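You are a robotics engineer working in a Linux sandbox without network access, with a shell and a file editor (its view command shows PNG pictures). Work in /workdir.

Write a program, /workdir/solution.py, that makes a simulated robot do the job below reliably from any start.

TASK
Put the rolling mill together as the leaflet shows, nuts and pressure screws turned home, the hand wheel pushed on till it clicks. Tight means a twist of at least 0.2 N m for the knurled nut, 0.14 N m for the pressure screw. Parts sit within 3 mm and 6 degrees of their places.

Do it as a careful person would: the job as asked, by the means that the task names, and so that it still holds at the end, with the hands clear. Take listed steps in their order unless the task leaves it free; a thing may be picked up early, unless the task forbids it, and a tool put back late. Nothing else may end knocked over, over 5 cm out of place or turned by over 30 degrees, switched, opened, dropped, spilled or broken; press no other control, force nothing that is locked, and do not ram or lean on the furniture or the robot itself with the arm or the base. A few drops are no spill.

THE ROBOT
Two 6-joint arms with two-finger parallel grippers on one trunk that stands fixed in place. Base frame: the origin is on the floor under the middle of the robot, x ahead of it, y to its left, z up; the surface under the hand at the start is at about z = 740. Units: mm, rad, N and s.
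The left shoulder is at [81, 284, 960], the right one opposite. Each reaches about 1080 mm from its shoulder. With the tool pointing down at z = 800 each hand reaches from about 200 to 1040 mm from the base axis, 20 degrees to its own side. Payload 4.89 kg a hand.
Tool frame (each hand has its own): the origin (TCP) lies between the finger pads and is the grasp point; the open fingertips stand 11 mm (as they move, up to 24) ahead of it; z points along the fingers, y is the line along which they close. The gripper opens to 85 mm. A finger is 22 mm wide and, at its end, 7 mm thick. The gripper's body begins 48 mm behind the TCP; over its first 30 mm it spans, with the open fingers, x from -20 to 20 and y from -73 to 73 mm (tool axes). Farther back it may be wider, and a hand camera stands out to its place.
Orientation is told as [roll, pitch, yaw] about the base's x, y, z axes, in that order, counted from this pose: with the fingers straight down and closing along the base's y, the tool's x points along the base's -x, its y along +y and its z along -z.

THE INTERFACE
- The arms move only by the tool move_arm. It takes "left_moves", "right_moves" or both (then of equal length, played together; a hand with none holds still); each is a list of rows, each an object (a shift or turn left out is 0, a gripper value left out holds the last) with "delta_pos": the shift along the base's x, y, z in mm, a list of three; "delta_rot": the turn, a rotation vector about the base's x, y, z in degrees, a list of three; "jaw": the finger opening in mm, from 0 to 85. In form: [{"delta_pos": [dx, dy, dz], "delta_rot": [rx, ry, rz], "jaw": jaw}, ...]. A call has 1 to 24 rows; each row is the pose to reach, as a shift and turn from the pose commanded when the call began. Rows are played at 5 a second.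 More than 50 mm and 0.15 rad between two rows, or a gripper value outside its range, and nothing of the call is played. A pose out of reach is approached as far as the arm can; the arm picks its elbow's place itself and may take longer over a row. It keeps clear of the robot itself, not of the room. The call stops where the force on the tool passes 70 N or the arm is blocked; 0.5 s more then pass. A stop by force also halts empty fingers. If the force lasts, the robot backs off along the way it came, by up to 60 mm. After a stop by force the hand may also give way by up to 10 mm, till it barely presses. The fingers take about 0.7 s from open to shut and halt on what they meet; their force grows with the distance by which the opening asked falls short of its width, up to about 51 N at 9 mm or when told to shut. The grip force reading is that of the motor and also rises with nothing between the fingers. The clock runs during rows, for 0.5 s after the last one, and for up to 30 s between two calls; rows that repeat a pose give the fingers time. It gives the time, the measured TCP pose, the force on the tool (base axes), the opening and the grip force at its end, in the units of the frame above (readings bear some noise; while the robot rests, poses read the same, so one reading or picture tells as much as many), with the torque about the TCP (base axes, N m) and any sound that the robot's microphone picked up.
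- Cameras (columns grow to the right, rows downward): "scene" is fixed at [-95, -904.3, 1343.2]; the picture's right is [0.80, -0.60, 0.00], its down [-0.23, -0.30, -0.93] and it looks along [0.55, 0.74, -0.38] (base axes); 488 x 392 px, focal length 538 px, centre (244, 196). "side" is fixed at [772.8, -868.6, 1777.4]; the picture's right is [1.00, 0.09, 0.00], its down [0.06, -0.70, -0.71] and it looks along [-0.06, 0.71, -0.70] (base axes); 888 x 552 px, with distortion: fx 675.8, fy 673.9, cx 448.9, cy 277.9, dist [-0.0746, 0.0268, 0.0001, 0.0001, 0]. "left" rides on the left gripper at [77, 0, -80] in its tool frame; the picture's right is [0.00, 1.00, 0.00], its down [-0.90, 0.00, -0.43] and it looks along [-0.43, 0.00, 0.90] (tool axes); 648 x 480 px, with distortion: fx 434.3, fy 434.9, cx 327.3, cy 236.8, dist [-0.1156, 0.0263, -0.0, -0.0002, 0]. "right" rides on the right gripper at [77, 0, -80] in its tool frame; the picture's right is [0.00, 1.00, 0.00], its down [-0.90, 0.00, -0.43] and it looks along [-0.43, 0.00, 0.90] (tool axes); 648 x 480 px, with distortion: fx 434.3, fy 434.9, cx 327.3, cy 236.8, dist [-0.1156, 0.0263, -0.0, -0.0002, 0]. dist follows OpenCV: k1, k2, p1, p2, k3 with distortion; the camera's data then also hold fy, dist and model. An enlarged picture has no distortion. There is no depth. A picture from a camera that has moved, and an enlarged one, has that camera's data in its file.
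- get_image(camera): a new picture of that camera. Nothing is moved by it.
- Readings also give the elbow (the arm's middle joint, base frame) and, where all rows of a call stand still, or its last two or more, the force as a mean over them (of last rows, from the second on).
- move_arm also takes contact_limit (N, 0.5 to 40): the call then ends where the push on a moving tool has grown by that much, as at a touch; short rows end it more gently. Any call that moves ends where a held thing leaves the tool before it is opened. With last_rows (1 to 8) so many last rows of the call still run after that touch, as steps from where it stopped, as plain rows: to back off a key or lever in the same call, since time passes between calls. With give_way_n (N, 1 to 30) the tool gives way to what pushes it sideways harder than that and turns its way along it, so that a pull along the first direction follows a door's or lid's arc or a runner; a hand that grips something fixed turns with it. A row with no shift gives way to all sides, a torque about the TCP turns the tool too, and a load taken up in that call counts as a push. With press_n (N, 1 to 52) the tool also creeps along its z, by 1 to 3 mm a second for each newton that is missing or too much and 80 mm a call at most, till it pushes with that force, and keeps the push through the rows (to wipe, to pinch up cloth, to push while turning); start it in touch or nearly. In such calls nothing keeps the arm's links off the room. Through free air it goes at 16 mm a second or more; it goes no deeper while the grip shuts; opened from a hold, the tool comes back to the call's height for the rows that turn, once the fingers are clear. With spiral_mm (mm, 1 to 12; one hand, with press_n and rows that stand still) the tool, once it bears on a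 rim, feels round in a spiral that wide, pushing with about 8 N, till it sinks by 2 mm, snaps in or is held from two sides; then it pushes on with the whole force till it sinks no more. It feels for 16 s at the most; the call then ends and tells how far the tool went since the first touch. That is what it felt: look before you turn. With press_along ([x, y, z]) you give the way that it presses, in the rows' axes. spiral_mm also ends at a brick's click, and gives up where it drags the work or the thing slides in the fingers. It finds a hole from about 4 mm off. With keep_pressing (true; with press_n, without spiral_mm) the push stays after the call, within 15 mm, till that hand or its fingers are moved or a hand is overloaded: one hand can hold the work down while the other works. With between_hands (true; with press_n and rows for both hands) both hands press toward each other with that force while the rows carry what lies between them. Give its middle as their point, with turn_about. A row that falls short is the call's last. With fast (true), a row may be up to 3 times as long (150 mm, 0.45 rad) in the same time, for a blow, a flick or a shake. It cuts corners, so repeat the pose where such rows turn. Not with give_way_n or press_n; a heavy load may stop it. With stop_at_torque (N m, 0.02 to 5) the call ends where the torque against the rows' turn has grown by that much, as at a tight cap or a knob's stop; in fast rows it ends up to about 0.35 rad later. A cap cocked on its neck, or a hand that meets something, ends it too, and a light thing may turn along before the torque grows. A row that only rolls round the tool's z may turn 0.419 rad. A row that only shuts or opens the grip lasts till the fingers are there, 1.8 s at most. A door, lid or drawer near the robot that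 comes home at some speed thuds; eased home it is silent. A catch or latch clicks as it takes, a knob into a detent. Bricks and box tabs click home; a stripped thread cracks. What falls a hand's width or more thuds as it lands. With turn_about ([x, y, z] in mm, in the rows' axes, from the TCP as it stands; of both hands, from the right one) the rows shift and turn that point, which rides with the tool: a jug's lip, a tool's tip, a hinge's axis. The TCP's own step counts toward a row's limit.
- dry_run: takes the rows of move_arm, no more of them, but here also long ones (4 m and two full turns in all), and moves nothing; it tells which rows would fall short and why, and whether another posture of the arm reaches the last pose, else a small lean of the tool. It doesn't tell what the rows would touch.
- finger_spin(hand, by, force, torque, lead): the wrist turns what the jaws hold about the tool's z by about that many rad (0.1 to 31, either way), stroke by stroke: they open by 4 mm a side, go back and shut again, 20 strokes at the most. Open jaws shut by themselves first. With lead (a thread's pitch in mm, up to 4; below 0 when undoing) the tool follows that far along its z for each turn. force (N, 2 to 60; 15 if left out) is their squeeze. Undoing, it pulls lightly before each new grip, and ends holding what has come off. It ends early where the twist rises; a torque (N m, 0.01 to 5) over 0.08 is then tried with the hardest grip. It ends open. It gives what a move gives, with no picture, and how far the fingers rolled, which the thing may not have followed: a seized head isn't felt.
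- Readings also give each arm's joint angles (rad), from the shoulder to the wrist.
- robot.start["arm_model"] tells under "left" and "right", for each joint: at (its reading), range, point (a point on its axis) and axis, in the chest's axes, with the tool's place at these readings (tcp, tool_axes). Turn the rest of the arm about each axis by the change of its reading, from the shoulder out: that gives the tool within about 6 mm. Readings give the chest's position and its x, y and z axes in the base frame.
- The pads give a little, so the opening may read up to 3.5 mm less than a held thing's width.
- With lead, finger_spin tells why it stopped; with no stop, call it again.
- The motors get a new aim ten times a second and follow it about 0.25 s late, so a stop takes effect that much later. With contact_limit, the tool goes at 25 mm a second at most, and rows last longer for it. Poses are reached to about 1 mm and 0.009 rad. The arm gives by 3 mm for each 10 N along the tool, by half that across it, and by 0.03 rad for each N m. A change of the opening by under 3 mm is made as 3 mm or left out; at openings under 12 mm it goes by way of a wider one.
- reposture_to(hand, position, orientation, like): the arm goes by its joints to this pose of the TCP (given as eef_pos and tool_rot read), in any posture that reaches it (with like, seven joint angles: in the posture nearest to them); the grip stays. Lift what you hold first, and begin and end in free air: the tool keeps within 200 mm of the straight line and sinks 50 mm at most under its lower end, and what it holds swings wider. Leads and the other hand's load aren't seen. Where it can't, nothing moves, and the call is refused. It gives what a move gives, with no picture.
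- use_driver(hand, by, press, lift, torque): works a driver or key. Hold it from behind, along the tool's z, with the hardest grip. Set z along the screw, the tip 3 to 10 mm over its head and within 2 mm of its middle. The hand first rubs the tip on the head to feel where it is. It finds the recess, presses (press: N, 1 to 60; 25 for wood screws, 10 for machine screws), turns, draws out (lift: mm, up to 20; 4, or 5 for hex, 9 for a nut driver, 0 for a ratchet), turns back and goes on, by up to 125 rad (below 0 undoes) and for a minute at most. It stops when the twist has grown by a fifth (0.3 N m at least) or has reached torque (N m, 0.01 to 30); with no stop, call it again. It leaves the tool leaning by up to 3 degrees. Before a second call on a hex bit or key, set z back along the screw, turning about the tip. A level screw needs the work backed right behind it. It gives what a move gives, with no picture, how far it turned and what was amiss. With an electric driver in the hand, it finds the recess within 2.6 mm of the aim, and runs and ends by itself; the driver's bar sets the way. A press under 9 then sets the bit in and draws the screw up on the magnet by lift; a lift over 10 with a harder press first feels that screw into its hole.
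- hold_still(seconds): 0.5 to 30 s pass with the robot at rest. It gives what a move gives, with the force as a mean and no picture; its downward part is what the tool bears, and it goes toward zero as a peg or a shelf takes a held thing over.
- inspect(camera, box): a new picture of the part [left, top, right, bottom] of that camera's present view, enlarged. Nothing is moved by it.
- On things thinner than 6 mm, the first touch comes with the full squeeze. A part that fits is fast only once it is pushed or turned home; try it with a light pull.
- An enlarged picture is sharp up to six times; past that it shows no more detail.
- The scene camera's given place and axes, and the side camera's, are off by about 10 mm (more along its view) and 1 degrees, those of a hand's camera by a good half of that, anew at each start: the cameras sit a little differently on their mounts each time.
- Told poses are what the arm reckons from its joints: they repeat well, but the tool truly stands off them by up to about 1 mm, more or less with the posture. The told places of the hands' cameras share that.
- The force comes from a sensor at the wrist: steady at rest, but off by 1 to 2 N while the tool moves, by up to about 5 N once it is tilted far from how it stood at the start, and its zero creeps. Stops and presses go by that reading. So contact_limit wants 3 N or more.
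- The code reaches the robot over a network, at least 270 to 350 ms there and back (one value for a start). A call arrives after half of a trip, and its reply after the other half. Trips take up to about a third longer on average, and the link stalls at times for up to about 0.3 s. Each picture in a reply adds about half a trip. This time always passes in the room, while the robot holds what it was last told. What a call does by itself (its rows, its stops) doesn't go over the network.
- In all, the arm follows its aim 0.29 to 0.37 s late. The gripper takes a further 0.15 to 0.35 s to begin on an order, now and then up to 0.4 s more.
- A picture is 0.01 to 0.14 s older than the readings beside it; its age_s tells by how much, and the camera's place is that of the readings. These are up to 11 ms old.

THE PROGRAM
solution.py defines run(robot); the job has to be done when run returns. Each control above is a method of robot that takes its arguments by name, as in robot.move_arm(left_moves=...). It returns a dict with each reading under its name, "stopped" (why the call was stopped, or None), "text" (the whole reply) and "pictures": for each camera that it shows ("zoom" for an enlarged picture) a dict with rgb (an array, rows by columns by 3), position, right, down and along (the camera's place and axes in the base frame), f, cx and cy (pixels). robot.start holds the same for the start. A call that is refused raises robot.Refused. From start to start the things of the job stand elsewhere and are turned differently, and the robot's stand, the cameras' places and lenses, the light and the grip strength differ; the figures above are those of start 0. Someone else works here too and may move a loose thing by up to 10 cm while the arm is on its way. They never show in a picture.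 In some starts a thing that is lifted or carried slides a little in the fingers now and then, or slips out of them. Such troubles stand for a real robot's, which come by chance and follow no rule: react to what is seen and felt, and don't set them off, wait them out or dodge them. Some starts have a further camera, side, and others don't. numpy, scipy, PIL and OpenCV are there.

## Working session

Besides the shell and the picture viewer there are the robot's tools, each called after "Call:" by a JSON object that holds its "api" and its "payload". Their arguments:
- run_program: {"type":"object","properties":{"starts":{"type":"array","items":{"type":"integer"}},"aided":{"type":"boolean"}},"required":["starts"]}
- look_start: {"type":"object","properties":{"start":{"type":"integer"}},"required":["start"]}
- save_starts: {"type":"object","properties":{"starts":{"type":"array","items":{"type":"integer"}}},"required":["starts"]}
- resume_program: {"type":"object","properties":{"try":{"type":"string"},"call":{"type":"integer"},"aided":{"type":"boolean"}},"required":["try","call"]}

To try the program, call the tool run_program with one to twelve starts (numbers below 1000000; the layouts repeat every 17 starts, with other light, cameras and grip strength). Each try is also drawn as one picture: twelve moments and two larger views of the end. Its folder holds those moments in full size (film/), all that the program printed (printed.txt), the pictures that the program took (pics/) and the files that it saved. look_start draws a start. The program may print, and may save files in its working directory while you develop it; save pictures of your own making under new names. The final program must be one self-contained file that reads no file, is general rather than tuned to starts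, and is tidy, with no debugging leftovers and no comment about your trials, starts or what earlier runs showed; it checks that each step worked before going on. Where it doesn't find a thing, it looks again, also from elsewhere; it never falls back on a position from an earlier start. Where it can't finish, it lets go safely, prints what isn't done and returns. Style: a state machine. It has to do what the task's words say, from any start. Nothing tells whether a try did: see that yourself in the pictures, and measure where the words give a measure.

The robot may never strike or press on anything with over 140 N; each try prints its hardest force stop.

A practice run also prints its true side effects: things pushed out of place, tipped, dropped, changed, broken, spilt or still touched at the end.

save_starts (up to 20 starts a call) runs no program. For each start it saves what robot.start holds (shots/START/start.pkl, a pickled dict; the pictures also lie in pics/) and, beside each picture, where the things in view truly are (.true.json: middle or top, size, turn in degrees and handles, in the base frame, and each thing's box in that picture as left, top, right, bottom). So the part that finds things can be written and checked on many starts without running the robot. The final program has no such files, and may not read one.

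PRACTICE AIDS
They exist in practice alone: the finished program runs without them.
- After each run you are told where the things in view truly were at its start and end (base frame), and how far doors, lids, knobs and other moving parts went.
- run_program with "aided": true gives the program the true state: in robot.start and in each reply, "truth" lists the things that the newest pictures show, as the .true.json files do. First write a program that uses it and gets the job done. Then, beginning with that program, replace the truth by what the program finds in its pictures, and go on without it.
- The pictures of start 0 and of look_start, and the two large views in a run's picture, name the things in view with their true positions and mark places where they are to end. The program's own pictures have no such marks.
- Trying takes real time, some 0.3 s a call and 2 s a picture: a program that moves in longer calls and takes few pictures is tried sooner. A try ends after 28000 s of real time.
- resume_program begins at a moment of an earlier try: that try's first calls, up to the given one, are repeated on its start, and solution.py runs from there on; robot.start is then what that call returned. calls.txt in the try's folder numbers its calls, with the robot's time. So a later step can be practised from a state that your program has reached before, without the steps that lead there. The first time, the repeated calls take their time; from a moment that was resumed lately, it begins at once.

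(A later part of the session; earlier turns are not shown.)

```bash
cd /workdir && cat src/c_vision.py src/d_arm.py
```

```text
# ---------------------------------------------------------------- vision

EDGE_CONTRAST = 2.5
DIRECTIONS = 12


class Picture:
    """A picture with its lens, the pose of the tool that took it and the camera's mount on that tool."""

    def __init__(self, data, tool, mount, blockers=()):
        self.rgb = np.ascontiguousarray(data["rgb"], np.uint8)
        self.focal = np.array([data["f"], data.get("fy", data["f"])], np.float32)
        self.centre = np.array([data["cx"], data["cy"]], np.float32) - 0.5
        self.lens = np.array(data.get("dist", (0, 0)), np.float32)[:2]
        self.tool, self.mount = tool, mount
        self.blockers = list(blockers)

    @property
    def camera(self):
        return self.tool @ self.mount

    def slopes(self):
        """Gradients of the three colours, along the columns and along the rows."""
        tones = cv2.GaussianBlur(np.sqrt(self.rgb.astype(np.float32) + 12) * 20, (0, 0), 0.9)
        return [cv2.Sobel(tones, -1, dx, 1 - dx, scale=0.125) for dx in (1, 0)]

    def edge_maps(self):
        """For each of several directions, how clear an edge with that normal lies near each pixel."""
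        gx, gy = self.slopes
        xx, xy, yy = ((a * b).mean(2) for a, b in ((gx, gx), (gx, gy), (gy, gy)))
        maps = []
        for angle in np.arange(DIRECTIONS) * np.pi / DIRECTIONS:
            c, s = float(np.cos(angle)), float(np.sin(angle))
            across = c * c * xx + 2 * c * s * xy + s * s * yy
            clarity = np.maximum(across - 3 * (xx + yy - across), 0) / (across + (2 * EDGE_CONTRAST) ** 2)
            maps.append(cv2.GaussianBlur(cv2.dilate(clarity, np.ones((3, 3))), (0, 0), 1.0))
        return np.array(maps)

    def tints(self):
        """How much redder, bluer and lighter than the green of the bench top each pixel is."""
        tones = np.log(cv2.GaussianBlur(self.rgb.astype(np.float32), (0, 0), 1.2) + 6)
        tints = np.dstack([tones[..., 0] - tones[..., 1], tones[..., 2] - tones[..., 1], tones[..., 1]])
        green = np.array([-0.17, -0.13, 4.7])
        for width in (0.13, 0.08):
            near = np.hypot(*(tints[::4, ::4, :2] - green[:2]).transpose(2, 0, 1)) < width
            if near.sum() > 200:
                green = np.median(tints[::4, ::4][near], 0)
        return tints - green

    def paints(self):
        """The colour class of each pixel."""
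        red, blue, light = self.tints.transpose(2, 0, 1)
        return np.select([(np.hypot(red, blue) < 0.095) & (light > -0.9) & (light < 0.45), blue - 0.5 * red > 0.19,
                          (red > 0.7) & (blue > -0.4), blue < -0.11, light > 0.3, light < -0.45],
                         [GREEN, BLUE, RED, GOLD, GLARE, DARK], GREY)

    def bent(self, x, y, z):
        """Columns and rows of points whose coordinates in the camera's frame are given."""
        depth = np.maximum(z, 1.0)
        x, y = x / depth, y / depth
        square = np.minimum(x * x + y * y, 2.0)
        gain = 1 + square * (self.lens[0] + self.lens[1] * square)
        return x * gain * self.focal[0] + self.centre[0], y * gain * self.focal[1] + self.centre[1]

    def pixels(self, points):
        return np.stack(self.bent(*points.T), 1)

    def project(self, points):
        return self.pixels(apply(inverse(self.camera), np.atleast_2d(points)))

    def rays(self, pixels):
        """Directions, in base axes, in which the pixels look."""
        bent = flat = (np.atleast_2d(pixels) - self.centre) / self.focal
        for _ in range(8):
            square = (flat ** 2).sum(1, keepdims=True)
            flat = bent / (1 + self.lens[0] * square + self.lens[1] * square ** 2)
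        return unit(np.c_[flat, np.ones(len(flat))] @ self.camera[:3, :3].T)

    def on_level(self, pixels, level):
        """The points at a given height that the pixels show."""
        eye, rays = self.camera[:3, 3], self.rays(pixels)
        return eye + rays * (level - eye[2]) / np.minimum(rays[:, 2:], -0.05)

    def contains(self, pixels, margin=3):
        return ((pixels > margin) & (pixels < np.array(self.rgb.shape[1::-1]) - 1 - margin)).all(1)

    def silhouette(self, shape, place, margin=0):
        """The pixels that a shape covers, grown by a margin."""
        mask = np.zeros(self.rgb.shape[:2], np.uint8)
        seen = inverse(self.camera) @ place
        for corners in shape.hulls:
            points = apply(seen, corners)
            points = points[points[:, 2] > 10]
            if len(points) > 2:
                hull = cv2.convexHull(np.round(np.clip(self.pixels(points), -3000, 3000) * 4).astype(np.int32))
                cv2.fillConvexPoly(mask, hull, 1, shift=2)
        return grown(mask, margin)

    def facing_edges(self, shape, seen):
        """Edge points that a shape, posed in the camera's frame, shows: their indices and normals in the picture."""
        index = shape.visible(inverse(seen)[:3, 3])
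        points = apply(seen, shape.points[index])
        along = self.pixels(points + 0.5 * shape.tangents[index] @ seen[:3, :3].T) - self.pixels(points)
        keep = (points[:, 2] > 20) & (np.linalg.norm(along, axis=1) * points[:, 2] > 0.1 * self.focal[0])
        return index[keep], unit(along[keep])[:, ::-1] * (1, -1)

    def shows(self, points, blockers=()):
        """Which of the points, given in the camera's frame, lie in the picture and are not hidden."""
        keep = self.contains(self.pixels(points)) & (np.abs(points[:, :2]).max(1, initial=0) < 1.1 * points[:, 2])
        for other, place in [*self.blockers, *blockers]:
            into = inverse(place) @ self.camera
            keep[keep] = ~other.hides(apply(into, points[keep]), into[:3, 3])
        return keep

    def outline(self, shape, seen, blockers=()):
        """The edge points of a shape that show in the picture: indices, pixels and normals."""
        index, normals = self.facing_edges(shape, seen)
        points = apply(seen, shape.points[index])
        keep = self.shows(points, blockers)
        return index[keep], self.pixels(points[keep]), normals[keep]

    def edge_offsets(self, pixels, normals, reach):
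        """For each pixel, how far along its normal the likeliest edge lies, and how clear it is (0 to 1)."""
        steps = np.arange(-np.ceil(reach) - 1, np.ceil(reach) + 2)
        grid = (pixels[:, None] + steps[None, :, None] * normals[:, None]).astype(np.float32)
        gx, gy = (cv2.remap(slope, grid[..., 0], grid[..., 1], cv2.INTER_LINEAR) for slope in self.slopes)
        nx, ny = normals[:, 0, None, None], normals[:, 1, None, None]
        across = np.sqrt(((gx * nx + gy * ny) ** 2).mean(2))
        along = np.sqrt(((gy * nx - gx * ny) ** 2).mean(2))
        before, here, after = across[:, :-2], across[:, 1:-1], across[:, 2:]
        peak = (here >= before) & (here > after) & (here > 1.8 * along[:, 1:-1])
        offsets = steps[1:-1] + 0.5 * (after - before) / np.maximum(2 * here - before - after, 1e-6) * peak
        clarity = peak * here ** 2 / (here ** 2 + EDGE_CONTRAST ** 2)
        best = np.argmax(clarity * here ** 0.25 * np.exp(-1.5 * (offsets / reach) ** 2), 1)
        rows = np.arange(len(best))
        return offsets[rows, best], clarity[rows, best]


def grown(mask, margin):
    kernel = cv2.getStructuringElement(cv2.MORPH_ELLIPSE, (2 * abs(margin) + 1,) * 2)
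    return (cv2.dilate if margin > 0 else cv2.erode)(mask.astype(np.uint8), kernel) > 0


def fit_edges(sights, places, spread, reaches):
    """Adjust parameters till the edges of shapes lie on the edges in pictures.

    sights: (picture, shape, blockers) triples; places(x): each shape's pose in its camera's frame;
    spread: prior deviation of each parameter; reaches: search range in mm for each round.
    Returns the parameters, the share of each sight's edges that was found, and the covariance.
    """
    spread = np.asarray(spread, float)
    x = np.zeros(len(spread))
    normal, support = np.eye(len(x)), []
    for reach in reaches:
        seen = places(x)
        nudged = [places(x + 0.01 * row) for row in np.eye(len(x))]
        rows, gaps, weights, widths, support = [], [], [], [], []
        for k, (picture, shape, blockers) in enumerate(sights):
            index, pixels, normals = picture.outline(shape, seen[k], blockers)
            if len(index) < 8:
                support.append(0.0)
                continue
            points = shape.points[index]
            scale = picture.focal[0] / np.median(apply(seen[k], points)[:, 2])
            width = max(reach * scale, 1.5)
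            offsets, clarity = picture.edge_offsets(pixels, normals, width)
            slopes = [((picture.pixels(apply(place[k], points)) - pixels) * normals).sum(1) for place in nudged]
            rows.append(np.array(slopes).T * 100 * spread)
            gaps.append(offsets)
            weights.append(clarity / (1.0 + 0.5 * width) ** 2)
            widths.append(np.full(len(index), width))
            support.append(float(np.mean(clarity * (np.abs(offsets) < max(0.5 * scale, 1.2)))))
        if not rows:
            break
        rows, gaps, weights, widths = np.vstack(rows), *map(np.concatenate, (gaps, weights, widths))
        step = np.zeros(len(x))
        for tolerance in (1.0, 0.6, 0.4, 0.3):
            robust = weights / (1 + ((gaps - rows @ step) / (tolerance * widths)) ** 2) ** 2
            normal = rows.T @ (rows * robust[:, None]) + np.eye(len(x))
            step = np.linalg.solve(normal, rows.T @ (robust * gaps) - x / spread)
        x = x + step * spread
    return x, support, np.linalg.inv(normal) * np.outer(spread, spread)


# ---------------------------------------------------------------- the arms

TOLD_MOUNT = pose(77, 0, -80, roll=-25.5, yaw=90)
# How far the tool may rest from its aim, in mm and degrees.
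PLAY = np.array([0.8, 0.8, 0.8, 0.4, 0.4, 0.4])
# How far the arm gives under a push, in mm for each newton.
GIVE = 0.36


class Trouble(Exception):
    """A step did not go as it should."""


def rigid(position, x_axis, y_axis, z_axis):
    left, _, right = np.linalg.svd(np.c_[x_axis, y_axis, z_axis])
    result = np.eye(4)
    result[:3, :3], result[:3, 3] = left @ right, position
    return result


def camera_pose(data):
    return rigid(data["position"], data["right"], data["down"], data["along"])


def cross(a, b):
    return np.array([a[1] * b[2] - a[2] * b[1], a[2] * b[0] - a[0] * b[2], a[0] * b[1] - a[1] * b[0]])


class Arm:
    """Kinematics of one arm, in the posture with the elbow up."""

    UPPER, FORE, ASIDE, WRIST, TOOL = 425.0, 392.0, 134.0, 100.0, 242.0
    STRETCH = 812.0
    # Stretches of the row of balls that `bulk` gives.
    MOVING, FROM_ELBOW, FOREARM, WRIST_END = slice(8, -2), slice(24, -2), slice(24, 40), slice(30, -2)

    def __init__(self, side, start):
        model = start["arm_model"][side]
        self.side, self.sign = side, 1 if side == "left" else -1
        self.base = np.add(start["chest position"], model["point"][0])
        self.limits = np.delete(np.array(model["range"], float), 2, 0) + (0.06, -0.06)
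        self.limits[4] = 0.5, np.pi - 0.5
        self.parking = pose(330, 400, 1150, pitch=180) if side == "left" else pose(290, -560, 1150, pitch=180, yaw=-30)

    def joints(self, tool):
        """The joint angles for a pose of the tool, or None where it is out of reach."""
        forward = tool[:3, 2]
        wrist = tool[:3, 3] - self.TOOL * forward - self.base
        radius = np.hypot(wrist[0], wrist[1])
        if radius < 1.3 * self.ASIDE:
            return None
        swing = np.arctan2(wrist[1], wrist[0]) + self.sign * np.arcsin(self.ASIDE / radius)
        out, left = np.array([np.cos(swing), np.sin(swing), 0]), np.array([-np.sin(swing), np.cos(swing), 0])
        link = unit(cross(forward, left))
        far, high = (wrist - self.WRIST * link) @ out, wrist[2] - self.WRIST * link[2]
        span = np.hypot(far, high)
        if not 120 < span < self.STRETCH:
            return None
        elbow = np.arccos((span ** 2 - self.UPPER ** 2 - self.FORE ** 2) / (2 * self.UPPER * self.FORE))
        lift = np.arctan2(far, high) - np.arctan2(self.FORE * np.sin(elbow), self.UPPER + self.FORE * np.cos(elbow))
        angles = np.array([-self.sign * swing, lift, elbow, lift + elbow + np.arctan2(link[2], link @ out),
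                           np.arccos(np.clip(-self.sign * forward @ left, -1, 1)),
                           -self.sign * np.arctan2(-tool[:3, 0] @ cross(forward, link), -tool[:3, 0] @ link)])
        return angles if ((angles > self.limits[:, 0]) & (angles < self.limits[:, 1])).all() else None

    def chain(self, angles):
        """The tool's pose for joint angles, and the links as rods (start, end, radius)."""
        swing, lift, elbow, nod, lean, roll = angles * (-self.sign, 1, 1, 1, 1, -self.sign)
        out, left = np.array([np.cos(swing), np.sin(swing), 0]), np.array([-np.sin(swing), np.cos(swing), 0])
        inward = -self.sign * left
        middle = self.base + self.UPPER * (np.sin(lift) * out + np.cos(lift) * Z)
        end = middle + self.FORE * (np.sin(lift + elbow) * out + np.cos(lift + elbow) * Z)
        link = np.cos(nod - lift - elbow) * out + np.sin(nod - lift - elbow) * Z
        corner = end + self.ASIDE * inward
        wrist = corner + self.WRIST * link
        forward = np.cos(lean) * inward + np.sin(lean) * cross(left, link)
        x_axis = -np.cos(roll) * link - np.sin(roll) * cross(forward, link)
        tool = np.eye(4)
        tool[:3] = np.array([x_axis, cross(forward, x_axis), forward, wrist + self.TOOL * forward]).T
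        return tool, [(self.base - 160 * Z, self.base, 75), (self.base + 138 * inward, middle + 138 * inward, 55),
                      (middle + 20 * inward, middle + 150 * inward, 56), (middle + 7 * inward, end + 7 * inward, 42),
                      (end - 16 * inward, corner, 42), (corner - 20 * link, wrist, 42),
                      (wrist - 20 * forward, wrist + 85 * forward, 42)]

    @functools.lru_cache(8)
    def bulk(self, angles):
        """Centres and radii of balls that fill the links; the last two enclose the gripper."""
        tool, rods = self.chain(np.array(angles))
        shares = np.linspace(0, 1, 8)[:, None]
        centres = [start + shares * (end - start) for start, end, _ in rods] + [apply(tool, [-90 * Z, 0 * Z])]
        return np.vstack(centres), np.r_[np.repeat([radius for *_, radius in rods], len(shares)), 100.0, 100.0]


class Hand(Arm):
    """One arm with its gripper and camera. `aim` is the pose last commanded, `tool` the one last read.

    The tool's readings and the camera's told places differ by a steady `bias`; poses are kept in the camera's terms.
    """

    def __init__(self, robot, side):
        super().__init__(side, robot.start)
        self.robot = robot
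        self.bias, self.looks, self.clicked, self.blocked = np.zeros(3), 0, False, []
        self.read(robot.start)
        self.aim = self.tool
        self.mount = TOLD_MOUNT

    def read(self, reply):
        def reading(name):
            return reply[f"{self.side}_{name}"]

        self.tool = pose(*(self.bias + reading("eef_pos")), *np.degrees(reading("tool_rot"))) @ pose(pitch=180)
        self.angles = np.delete(np.array(reading("joint angles"), float), 2)
        self.opening, self.squeeze = reading("grip_width"), reading("gripper_force")
        self.clicked |= bool(re.search(r"heard:.*(snap|click)", reply["text"]))
        return reply

    def follow(self, poses, jaw=None, **options):
        """Move through the poses. Returns why the move was stopped, or None."""
        for first in range(0, len(poses), 24):
            steps = [difference(self.aim, target) for target in poses[first:first + 24]]
            rows = [{"delta_pos": step[:3].tolist(), "delta_rot": step[3:].tolist()} for step in steps]
            if jaw is not None:
                rows[0]["jaw"] = float(np.clip(jaw, 0, 85))
            stop = self.read(self.robot.move_arm(**{f"{self.side}_moves": rows}, **options))["stopped"]
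            if stop and "blocked" in stop:
                self.blocked.append(self.angles)
            if stop or "press_n" in options:
                self.aim = self.tool
                return stop
            self.aim = moved(self.aim, steps[-1])
        error = difference(self.aim, self.tool)
        short = np.linalg.norm(error[:3]) > 8
        if short and (angles := self.joints(self.aim)) is not None:
            self.blocked.append(angles)
        self.aim = moved(self.aim, error - 0.75 * np.clip(error, -PLAY, PLAY))
        return "the tool fell short of its aim" if short else None

    def glide(self, target, stride=25.0, **options):
        """Move in a straight line."""
        step = difference(self.aim, target)
        count = int(max(np.linalg.norm(step[:3]) / stride, np.linalg.norm(step[3:]) / 6)) + 1
        return self.follow([moved(self.aim, step * (k + 1) / count) for k in range(count)], **options)

    def set_jaw(self, opening):
        self.follow([self.aim], jaw=opening)

    def press(self, way, forces, **options):
        """Push with one force after the other till something has clicked, then ease off."""
        for force in forces:
            self.follow([self.aim] * 8, press_n=force, press_along=way.tolist(), **options)
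            if self.clicked:
                break
        self.glide(shifted(self.aim, -GIVE * force * way), 5)

    def spin(self, angle, thread):
        """Turn a part along its thread, stroke by stroke. Returns whether the twist rose to the thread's torque."""
        reply = self.read(self.robot.finger_spin(hand=self.side, by=angle, force=20, torque=thread.torque,
                                                 lead=float(np.copysign(thread.lead, angle))))
        self.aim = self.tool
        return "rose to the torque" in reply["text"]

    def picture(self, data):
        tool = camera_pose(data) @ inverse(TOLD_MOUNT)
        return Picture(data, tool, self.mount, [(hand_shape(round(max(self.opening, 0)), False), tool)])

    def look(self):
        picture = self.picture(self.robot.get_image(camera=self.side)["pictures"][self.side])
        self.looks += 1
        change = (picture.tool - self.tool)[:3, 3] / self.looks
        self.bias, self.tool, self.aim = self.bias + change, shifted(self.tool, change), shifted(self.aim, change)
        return picture
```

```bash
cd /workdir && cat src/e_bench.py src/f_search.py
```

```text
# ---------------------------------------------------------------- the bench and the ways across it


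@dataclass(eq=False)
class Thing:
    kind: Kind
    place: np.ndarray
    loose: bool = True
    score: float = 1.0

    @property
    def centre(self):
        return apply(self.place, self.kind.shape.centre)

    def overlaps(self, other):
        inside = apply(inverse(other.place) @ self.place, self.kind.shape.core)
        return (other.kind.shape.distance(inside) < 0).mean() > 0.15

    def turned(self, yaw):
        """Its place after a turn about the upright through its middle."""
        return pose(*self.centre, yaw=yaw) @ shifted(self.place, -self.centre)


class Bench:
    """What is known to stand on and round the bench, and how much room that leaves the arms."""

    TRAVEL_HEIGHT = 140.0

    def __init__(self, frame_place, hands):
        self.frame = Thing(FRAME, frame_place, loose=False)
        self.leaflet = Thing(LEAFLET, frame_place @ pose(x=190), loose=False)
        self.things = [self.frame, self.leaflet]
        self.hands = hands
        self.random = np.random.default_rng(0)

    @property
    def level(self):
        return self.frame.place[2, 3]

    @contextlib.contextmanager
    def supposing(self, things):
        actual, self.things = self.things, things
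        try:
            yield
        finally:
            self.things = actual

    def solids(self, but=()):
        return [(thing.kind.shape, thing.place) for thing in self.things if thing not in but]

    def room_round(self, shape, place, but=()):
        """The gap between a shape and everything but the table top."""
        others = [*self.solids(but), (ROOM, self.frame.place), (STAND, np.eye(4))]
        return min(shape.gap(place, *other) for other in others)

    def height(self, shape, place):
        return apply(place, shape.corners)[:, 2].min() - self.level

    def arm_room(self, hand, angles):
        """The gap round an arm's links. It also shrinks toward postures in which the arm has been blocked."""
        centres, radii = hand.bulk(tuple(angles))

        def gap(shape, place, links, allowance=0):
            return shape.nearest(apply(inverse(place), centres[links]), radii[links] + allowance)

        fixed = [*self.solids(), (ROOM, self.frame.place), (TABLE, self.frame.place)]
        return min(*(gap(shape, place, Arm.MOVING) for shape, place in fixed),
                   gap(STAND, np.eye(4), Arm.FROM_ELBOW), gap(BERTH, self.frame.place, Arm.WRIST_END),
                   gap(hand_shape(85), hand.chain(angles)[0], Arm.FOREARM, 20),
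                   *(60 * np.abs(angles - posture)[:4].max() for posture in hand.blocked))

    def other(self, hand):
        return next(one for one in self.hands if one is not hand)

    def room_from_other_arm(self, hand, angles, parked=False):
        other = self.other(hand)
        centres, radii = hand.bulk(tuple(angles))
        others, other_radii = other.bulk(tuple(other.joints(other.parking) if parked else other.angles))
        return (np.linalg.norm(centres[:, None] - others, axis=2) - radii[:, None] - other_radii).min()

    def room(self, hand, angles, opening, load=None):
        """The least gap round a gripper and what it holds; round the arm's links a third of it will do."""
        tool = hand.chain(angles)[0]
        bodies = [(hand_shape(round(opening)), tool)] + ([(load.shape, tool @ load.place)] if load else [])
        return min(3 * self.arm_room(hand, angles), self.room_from_other_arm(hand, angles),
                   *(min(self.room_round(*body), self.height(*body)) for body in bodies))

    def lowest(self, tool, load):
        """The height over the table of a gripper and what it holds."""
        return min(self.height(hand_shape(30), tool), self.height(load.shape, tool @ load.place) if load else np.inf)

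    def aloft(self, hand, tool, height, load):
        """Joint angles that lift the tool till it and its load are at a height, drawn in as far as that needs."""
        lifted = raised(tool, max(height - self.lowest(tool, load), 0))
        inward = unit((hand.base - tool[:3, 3]) * (1, 1, 0))
        postures = (hand.joints(shifted(lifted, pull * inward)) for pull in range(0, 200, 10))
        return next((angles for angles in postures if angles is not None), None)

    def route(self, hand, target, opening, load=None):
        """Poses that lead the tool to a target, clear of everything and well over the table, or None."""
        start, end = hand.angles, hand.joints(target)
        if end is None:
            return None
        ends = [(tool[:3, 3], self.room(hand, angles, opening, load), self.lowest(tool, load))
                for tool, angles in ((hand.tool, start), (target, end))]

        def free(angles):
            tool = hand.chain(angles)[0]
            gap = min(18, *(0.7 * room - 1 + 0.1 * np.linalg.norm(tool[:3, 3] - point) for point, room, _ in ends))
            floor = min(100, *(low - 15 + 0.5 * np.linalg.norm(tool[:2, 3] - point[:2]) for point, _, low in ends))
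            return (tool[2, 2] < -0.2 and self.lowest(tool, load) > floor and hand.joints(tool) is not None
                    and self.room(hand, angles, opening, load) >= gap)

        def clear(stops):
            return all(angles is not None for angles in stops) and all(map(free, self.sweep(hand, stops)[:-1]))

        plain = [[start, self.aloft(hand, hand.tool, height, load), self.aloft(hand, target, height, load), end]
                 for height in self.TRAVEL_HEIGHT + np.array([0, 50, 90, 140])]
        near = [[start, end]] if np.linalg.norm(difference(hand.tool, target)[:2]) < 50 else []
        stops = next(filter(clear, near + plain), None)
        if stops is None:
            stops = self.explore(hand, plain[1], free)
            if stops is None:
                return None
            stops = self.straighten(stops, clear)
        return [hand.chain(angles)[0] for angles in self.sweep(hand, stops, 1.0 if load else 1.25)]

    def explore(self, hand, plain, free):
        """Postures that join the ends of a blocked way, found by growing a tree of free ones from each; or None."""
        start, up, down, end = plain
        trees = [[[start]], [[end]]]
        low = np.maximum(np.minimum(start, end) - 0.7, hand.limits[:, 0])
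        high = np.minimum(np.maximum(start, end) + 0.7, hand.limits[:, 1])

        def grow(tree, aim, most):
            branch = min(tree, key=lambda branch: np.linalg.norm((branch[-1] - aim) * (3, 3, 2.5, 1.5, 1.5, 0.7)))
            for angles in itertools.takewhile(free, self.sweep(hand, [branch[-1], aim])[:most]):
                branch = [*branch, angles]
                tree.append(branch)
            return branch

        for tree, root, lifted in zip(trees, (start, end), (up, down)):
            sidesteps = [hand.joints(shifted(hand.chain(root)[0], (*side, 45))) for side in circle(80, count=8)]
            for aim in (*sidesteps, lifted):
                if aim is not None:
                    grow(tree, aim, None)
        for attempt in range(1600):
            one, other = trees if attempt % 2 else trees[::-1]
            nearby = one[self.random.integers(len(one))][-1] + self.random.normal(0, 0.2, 6)
            first = grow(one, nearby if attempt % 4 < 2 else self.random.uniform(low, high), 6)
            second = grow(other, first[-1], None)
            if np.allclose(first[-1], second[-1]):
                return first + second[-2::-1] if attempt % 2 else second + first[-2::-1]
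        return None

    @staticmethod
    def straighten(stops, clear):
        """Leave out the stops that a straight way can pass by."""
        kept = [0]
        while kept[-1] < len(stops) - 1:
            here = kept[-1]
            kept.append(next((there for there in range(len(stops) - 1, here + 1, -2)
                              if clear([stops[here], stops[there]])), here + 1))
        return [stops[index] for index in kept]

    @staticmethod
    def sweep(hand, stops, pace=1.0):
        """Postures along straight lines in joint space, so far apart that one row of a move reaches the next."""
        postures = []
        for start, end in zip(stops, stops[1:]):
            shares = np.linspace(0, 1, 9)
            tools = [hand.chain(start + share * (end - start))[0] for share in shares]
            steps = np.array([difference(*pair) for pair in zip(tools, tools[1:])])
            lengths = np.maximum(np.linalg.norm(steps[:, :3], axis=1) / 34, np.linalg.norm(steps[:, 3:], axis=1) / 5.8)
            lengths = np.r_[0, np.cumsum(lengths)] / pace
            if lengths[-1] > 0.01:
                marks = np.linspace(0, lengths[-1], int(lengths[-1]) + 2)[1:]
                postures += [start + share * (end - start) for share in np.interp(marks, lengths, shares)]
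        return postures or [stops[-1]]

    def viewpoints(self, hand, point, distance, elevation, bearing_angle, but=()):
        """Poses of the tool from which its camera sees a point, those nearest to a wished direction first."""
        blockers = self.solids(but)
        changes = sorted(itertools.product(range(-48, 49, 8), range(-180, 180, 15), (0, 0.25, -0.2)),
                         key=lambda change: abs(change[0]) + 0.5 * abs(change[1]) + 80 * abs(change[2]))
        for rise, swing, stretch in changes:
            if not 30 <= elevation + rise <= 90:
                continue
            camera = (pose(*point, yaw=bearing_angle + swing) @ pose(pitch=90 + elevation + rise)
                      @ pose(z=-distance * (1 + stretch), yaw=90))
            tool = camera @ inverse(TOLD_MOUNT)
            angles = hand.joints(tool)
            if angles is None or self.height(hand_shape(85), tool) < 45:
                continue
            if min(self.arm_room(hand, angles), self.room_round(hand_shape(85), tool),
                   self.room_from_other_arm(hand, angles)) < 18:
                continue
            if not any(shape.hides(apply(inverse(place), [point]), apply(inverse(place), camera[:3, 3]))[0]
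                       for shape, place in blockers):
                yield tool


# ---------------------------------------------------------------- finding things


def with_contents(holder):
    """A holder and what comes in it, as one shape."""
    prisms = [prism.placed(place) for kind, place in holder.contents for prism in kind.shape.prisms]
    return Shape([*holder.shape.prisms, *prisms], spacing=2.5)


LOOKS = {kind: with_contents(kind) if kind.contents else kind.shape for kind in [FRAME, LEAFLET, *HOLDERS, *PARTS]}


def best_shift(picture, shape, place, shifts, painted=None, blockers=None):
    """Of many shifts of a shape, the one with most of its edges (and its colour) in the picture: score and place."""
    into = inverse(picture.camera)
    if blockers is None:
        index, normals = picture.facing_edges(shape, into @ place)
    else:
        index, _, normals = picture.outline(shape, into @ place, blockers)
    if len(index) < 12:
        return 0.0, place
    count = 90
    chosen = np.linspace(0, len(index) - 1, count).astype(int)
    bins = np.round(np.arctan2(*normals[chosen].T[::-1]) / np.pi * DIRECTIONS).astype(int) % DIRECTIONS
    points = apply(into @ place, np.vstack([shape.points[index[chosen]], shape.core[:30]])).astype(np.float32)
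    x, y = picture.bent(*(points.T[:, None] + (into[:3, :3] @ shifts.T).astype(np.float32)[:, :, None]))
    rows, columns = picture.rgb.shape[:2]
    inside = (x > 0) & (x < columns - 1) & (y > 0) & (y < rows - 1)
    at = ((y + 0.5).astype(np.int32) * columns + (x + 0.5).astype(np.int32)) * inside
    scores = (picture.edge_maps.take(at[:, :count] + bins * rows * columns) * inside[:, :count]).mean(1)
    if painted is not None:
        scores *= (painted.take(at[:, count:]) * inside[:, count:]).mean(1)
    best = np.argmax(scores)
    return scores[best], shifted(place, shifts[best])


def grid(first, second, reach, stride):
    """Shifts within a disc in the plane of two directions."""
    steps = np.arange(-(reach // stride), reach // stride + 1) * stride
    return np.array([a * first + b * second for a in steps for b in steps if np.hypot(a, b) <= reach])


def lying_poses(kind, rest):
    """A kind on one of its resting faces, turned in all ways that look different."""
    if kind.spin is not None and abs(rest[2, :3] @ kind.spin) > 0.99:
        return [rest]
    span = 360 / sum((rest @ twin @ inverse(rest))[2, 2] > 0.9999 for twin in kind.twins)
    count = int(span / min(12.0, 280 / LOOKS[kind].radius)) + 1
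    return [pose(yaw=yaw) @ rest for yaw in np.linspace(0, span, count, endpoint=False)]


def guesses(picture, kind, rests, region, level, samples=500):
    """The likeliest places of a thing that lies at a level with its middle in a region of the picture, with scores."""
    shape = LOOKS[kind]
    rows, columns = np.nonzero(grown(region, 2))
    stride = max(2, int(np.sqrt(len(rows) / samples)) + 1)
    pixels = np.c_[columns, rows][(rows % stride == 0) & (columns % stride == 0)]
    painted = cv2.GaussianBlur(np.isin(picture.paints, kind.colours).astype(np.float32), (0, 0), 1.5)
    for rest in rests if len(pixels) else ():
        spots = picture.on_level(pixels, level + apply(rest, shape.centre)[2])
        middle = np.median(spots, 0)
        places = [shifted(turned, middle - apply(turned, shape.centre)) for turned in lying_poses(kind, rest)]
        if min(picture.silhouette(shape, place).sum() for place in places[::len(places) // 3 + 1]) < 2.5 * region.sum():
            found = [best_shift(picture, shape, place, spots - middle, painted) for place in places]
            yield from sorted(found, key=lambda pair: -pair[0])[:3]


REACH_OF_SPOT = Shape([cylinder(75, 0, 30, count=16)], spacing=30)
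FRAME_PLAY = (1.2, 1.2, 1.2, 0.12, 0.12, 0.2)
LYING = (5, 5, 0.6, 0.3, 0.3, 8)
UNSURE = (8, 8, 8, 1, 1, 5)
LEANING = (6, 6, 6, 8, 8, 8)


def settle(picture, shape, place, spread=LYING, reaches=(4, 3, 2, 1.2, 0.7), blockers=(), axes=np.eye(4)):
    """Fit the place of a thing to a picture. Returns it and the share of its edges that show there."""
    pivot = axes.copy()
    pivot[:3, 3] = apply(place, shape.centre)
    camera, local = inverse(picture.camera) @ pivot, inverse(pivot) @ place
    x, support, _ = fit_edges([(picture, shape, blockers)], lambda x: [camera @ twist(x) @ local], spread, reaches)
    return pivot @ twist(x) @ local, support[0]


# The score above which a thing is beyond doubt.
CLEAR = 0.64


class Sighting:
    """Judges guesses at what a picture shows, given the things that are already accounted for."""

    def __init__(self, picture, level, things=(), backdrop=None):
        self.picture, self.level = picture, level
        self.backdrop = masked(picture, picture.blockers, 3) | (False if backdrop is None else backdrop)
        self.masks = {}
        for thing in things:
            self.account_for(thing)

    def account_for(self, thing):
        self.masks[thing] = self.picture.silhouette(thing.kind.shape, thing.place, 4)

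    def explained(self, but=None):
        return np.any([self.backdrop, *(mask for thing, mask in self.masks.items() if thing is not but)], 0)

    def blockers(self, but=None):
        return [(thing.kind.shape, thing.place) for thing, mask in self.masks.items()
                if thing is not but and mask.any()]

    def colour_match(self, kind, place, but=None):
        """The share of a thing that should show at a place, and the share of that which has its colour."""
        points = apply(inverse(self.picture.camera) @ place, LOOKS[kind].core)
        shown = self.picture.shows(points, self.blockers(but))
        if not shown.any():
            return 0.0, 0.0
        x, y = np.round(self.picture.pixels(points[shown])).astype(int).T
        return shown.mean(), np.isin(self.picture.paints[y, x], kind.colours).mean()

    def right_way_round(self, kind, place, but):
        """The place of a thing, or one of its rivals if the thing's own hue fills that outline clearly better."""
        shown, hues = ~self.explained(but), self.picture.tints[..., :2]
        covered = self.picture.silhouette(kind.shape, place) & shown
        if covered.sum() < 200:
            return place
        own = np.median(hues[covered], 0)
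        votes = np.sign(hues @ own - 0.45 * own @ own) * shown
        best, most = place, votes[covered].sum()
        for turn in kind.rivals:
            count = votes[self.picture.silhouette(kind.shape, place @ turn)].sum()
            if count > most + 0.025 * covered.sum():
                best, most = place @ turn, count
        return best

    def along_spokes(self, place):
        """The place of a fallen wheel, turned so that its four spokes lie along its own x and z."""
        angles = np.radians(np.arange(0, 360, 3))
        pixels = self.picture.project(apply(place, 26 * np.c_[np.sin(angles), 0 * angles, np.cos(angles)]))
        inside = self.picture.contains(pixels)
        red = self.picture.paints[tuple(np.round(pixels[inside]).astype(int).T[::-1])] == RED
        return place @ pose(pitch=np.degrees(np.angle(np.exp(4j * angles[inside][red]).sum())) / 4)

    def judge(self, kind, place, spread=LYING, but=None):
        """The thing fitted near a place, with a score from 0 to 1 for how well it explains the picture there."""
        place, support = settle(self.picture, LOOKS[kind], place, spread, blockers=self.blockers(but))
        if kind.hollow and spread is LYING:
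            place = self.right_way_round(kind, place, but)
            place, support = settle(self.picture, LOOKS[kind], place, spread, blockers=self.blockers(but))
        if kind is WHEEL and abs(place[2, 1]) > 0.6:
            place = self.along_spokes(place)
        shown, match = self.colour_match(kind, place, but)
        covered = self.picture.silhouette(LOOKS[kind], place)
        ring = grown(covered, 6) & ~grown(covered, 3)
        spill = (np.isin(self.picture.paints, kind.colours) & ~self.explained(but))[ring].sum() / max(ring.sum(), 1)
        return Thing(kind, place, score=support * min(1.0, 1.1 * match) * (1 - 0.8 * spill) * min(1.0, 0.35 + shown))

    def locate(self, kind, place, but=None):
        """The thing that best fits the picture within a few millimetres of a place."""
        starts = [place, best_shift(self.picture, kind.shape, place, grid(X, Y, 10, 1), None, self.blockers(but))[1]]
        if kind.stand is not None:
            starts += [place @ pose(x=x) for x in (3, -3)]
        if kind is SCREW:
            starts += [place @ pose(yaw=yaw) for yaw in (12, -12)]
        if place[2, 2] < 0.99:
            starts += [place @ turn for turn in kind.rivals]

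        def merit(thing):
            edges = self.picture.facing_edges(kind.shape, inverse(self.picture.camera) @ thing.place)[0]
            return thing.score * len(edges) ** 0.15

        return max((self.judge(kind, start, but=but) for start in starts), key=merit)

    def is_free(self, thing):
        """Whether no known thing takes up its room, but for the holder that it comes in."""
        others = (other for other in self.masks if thing.kind not in dict(other.kind.contents))
        return not any(thing.overlaps(other) for other in others)

    def in_holders(self, kinds):
        """Things of these kinds that stand in the holders and are not accounted for."""
        found = []
        for holder in list(self.masks):
            for kind, slot in holder.kind.contents:
                place = holder.place @ slot
                vacant = kind in kinds and self.is_free(Thing(kind, place))
                if vacant and (thing := self.locate(kind, place)).score > 0.4:
                    self.account_for(thing)
                    found.append(thing)
        return found

    def identify(self, kinds, patch, upright):
        """The thing that best explains a patch of the picture, or None."""
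        rough = []
        for kind in kinds:
            painted = patch & np.isin(self.picture.paints, kind.colours)
            rests = kind.rests if kind.stand is None else [kind.stand, *kind.rests]
            if painted.sum() > 0.15 * patch.sum():
                found = guesses(self.picture, kind, rests[:1] if upright else rests, painted, self.level)
                rough += [(score, kind, place) for score, place in found]
        rough.sort(key=lambda entry: -entry[0])
        things = [self.judge(kind, place) for score, kind, place in rough[:8 if upright else 20]
                  if score > 0.6 * rough[0][0]]
        return max(things, key=lambda thing: thing.score, default=None)

    def reconsider(self, thing, seen, kinds, upright=False):
        """A known thing as it is `seen` here, or in its stead what explains its patch clearly better."""
        if seen.score > CLEAR or thing.kind.stand is not None:
            return seen
        mask = self.masks.pop(thing)
        patch = grown(mask, 8) & (self.picture.paints != GREEN) & ~self.explained()
        other = self.identify([kind for kind in kinds if not kind.contents], patch, upright)
        better = other and other.score > max(seen.score + 0.08, thing.score, other.kind.sure) and self.is_free(other)
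        self.masks[thing] = mask
        return other if better else seen

    def discover(self, kinds, upright):
        """Things of these kinds among what is not accounted for, and the spots that stay unexplained."""
        eye = self.picture.camera[:3, 3]
        least = 200 * (self.picture.focal[0] / max(eye[2] - self.level, 150)) ** 2 * 0.6
        found, spots = self.in_holders(kinds), []
        queue = patches((self.picture.paints != GREEN) & ~self.explained(), least)
        while queue:
            patch = queue.pop(0)
            thing = self.identify(kinds, patch, upright)
            if thing is None or thing.score < thing.kind.sure or not self.is_free(thing):
                spots.append(self.picture.on_level(np.argwhere(patch).mean(0)[::-1], self.level + 10)[0])
                continue
            new = [Thing(kind, thing.place @ place, score=thing.score) for kind, place in thing.kind.contents]
            thing.loose = not new
            for one in [thing, *new]:
                self.account_for(one)
                found.append(one)
            queue += [rest for rest in patches(patch & ~self.explained(), least) if rest.sum() < 0.9 * patch.sum()]
        return found, spots


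def patches(mask, least):
    """The connected parts of a mask that have at least so many pixels, the largest first."""
    count, labels, stats, _ = cv2.connectedComponentsWithStats(grown(grown(mask, -2), 2).astype(np.uint8))
    order = 1 + np.argsort(-stats[1:count, cv2.CC_STAT_AREA])
    return [labels == label for label in order if stats[label, cv2.CC_STAT_AREA] >= least]


def masked(picture, solids, margin):
    mask = np.zeros(picture.rgb.shape[:2], bool)
    for shape, place in solids:
        mask |= picture.silhouette(shape, place)
    return grown(mask, margin)


def fit_to_all(sightings, kind, place):
    """A thing in any pose, fitted to several pictures from a guess that suits the first."""
    first, shape = sightings[0], kind.shape
    place = settle(first.picture, shape, place, LEANING, (7, 5, 3, 2), first.blockers())[0]
    depths = np.outer(np.arange(-30, 50), unit(first.picture.camera[:3, 3] - apply(place, shape.centre)))
    along_ray = [best_shift(other.picture, shape, place, depths) for other in sightings[1:]]
    place = max(along_ray, key=lambda pair: pair[0])[1]
    pivot = pose(*apply(place, shape.centre))
    sights = [(sighting.picture, shape, sighting.blockers()) for sighting in sightings]

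    def changed(x):
        return pivot @ twist(x) @ inverse(pivot) @ place

    x, _, _ = fit_edges(sights, lambda x: [inverse(picture.camera) @ changed(x) for picture, *_ in sights],
                        LEANING, (4, 3, 2, 1.2, 0.8))
    scores = sorted(sighting.judge(kind, changed(x), FRAME_PLAY).score for sighting in sightings)
    return Thing(kind, changed(x), score=float(np.sqrt(scores[-1] * scores[-2])))


def find_leaning(sightings, kind, spot):
    """A part that lies near a spot on or against other things, from two or more pictures; or None."""
    found = []
    for index, first in enumerate(sightings[:2]):
        known = [mask for thing, mask in first.masks.items() if thing.kind in PARTS]
        region = (first.picture.silhouette(REACH_OF_SPOT, pose(*spot)) & np.isin(first.picture.paints, kind.colours)
                  & ~np.any([first.backdrop, *known], 0))
        rough = guesses(first.picture, kind, kind.leanings, region, first.level + 5, 3000)
        for _, place in sorted(rough, key=lambda pair: -pair[0])[:20]:
            thing = fit_to_all(sightings[index:] + sightings[:index], kind, place)
            lowest = apply(thing.place, kind.shape.corners)[:, 2].min()
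            if thing.score > kind.sure - 0.03 and lowest > first.level - 4 and first.is_free(thing):
                found.append(thing)
    return max(found, key=lambda thing: thing.score, default=None)


def blue_patch(pictures, level):
    """The middle of the largest blue patch in any of the pictures, or None."""
    found = [(patch.sum(), picture.on_level(np.argwhere(patch).mean(0)[::-1], level + 50)[0] - 50 * Z)
             for picture in pictures for patch in patches(picture.paints == BLUE, 2500)]
    return max(found, key=lambda pair: pair[0])[1] if found else None


def find_large(sighting, kind, places, shifts):
    """A thing that fills much of a picture, at one of some places after one of some shifts."""
    painted = np.isin(sighting.picture.paints, kind.colours).astype(np.float32)
    found = [best_shift(sighting.picture, kind.shape, place, shifts, painted) for place in places]
    found.sort(key=lambda pair: -pair[0])
    return max((sighting.judge(kind, place, UNSURE) for _, place in found[:6]), key=lambda thing: thing.score)


def calibrate(hand, views, place):
    """Find how a hand's camera sits, from (picture, opening) views of the frame and of its own fingers.

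    Returns the mount, the frame's place, and the share of the frame's edges that fit.
    """
    pictures = [picture for picture, _ in views]
    sightings = []
    for picture in pictures:
        near = best_shift(picture, FRAME.shape, place, grid(X, Y, 26, 2), blockers=())[1]
        sightings.append(inverse(picture.camera) @ settle(picture, FRAME.shape, near, UNSURE, (6, 5, 4, 3, 2, 1))[0])

    def standing(x):
        return moved(place, np.r_[x[:3], 0, 0, x[3]])

    def disagreement(x):
        gaps = [difference(picture.camera @ twist(x[4:]) @ seen, standing(x)) * (1, 1, 0.5, 4, 4, 4)
                for picture, seen in zip(pictures, sightings)]
        return np.concatenate([*gaps, x / (50, 50, 10, 20, 8, 8, 8, 1, 1, 1)])

    x = least_squares(disagreement, np.zeros(10), loss="soft_l1").x
    place, rough = standing(x), hand.mount @ twist(x[4:])

    def mounted(x):
        lens = np.array([[1 + x[6], 0, x[7], 0], [0, 1 + x[6], x[8], 0], [0, 0, 1, 0], [0, 0, 0, 1]])
        return rough @ twist(x[:6]) @ lens

    pads = [np.diag([1, side, 1, 1.0]) @ pose(0, opening / 2, fingertip(opening))
            for _, opening in views for side in (1, -1)]
    sights = []
    for picture in pictures:
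        picture.mount = rough
        bare = copy.copy(picture)
        bare.blockers = []
        sights = [*sights, (bare, PAD, ()), (bare, PAD, ())]
    sights += [(picture, FRAME.shape, ()) for picture in pictures]

    def places(x):
        back, errors = inverse(mounted(x[4:13])), x[13:].reshape(-1, 6)
        return [back @ pad for pad in pads] + [back @ inverse(picture.tool @ twist(error)) @ standing(x)
                                               for picture, error in zip(pictures, errors)]

    spread = [2, 2, 2, 0.5, 2, 2, 3, 0.4, 0.4, 0.4, 0.01, 0.004, 0.004] + [0.4, 0.4, 0.4, 0.05, 0.05, 0.05] * len(views)
    x, support, _ = fit_edges(sights, places, spread, (2.5, 2, 1.5, 1, 0.7, 0.5, 0.4))
    return mounted(x[4:13]), standing(x), np.median(support[len(pads):])
```

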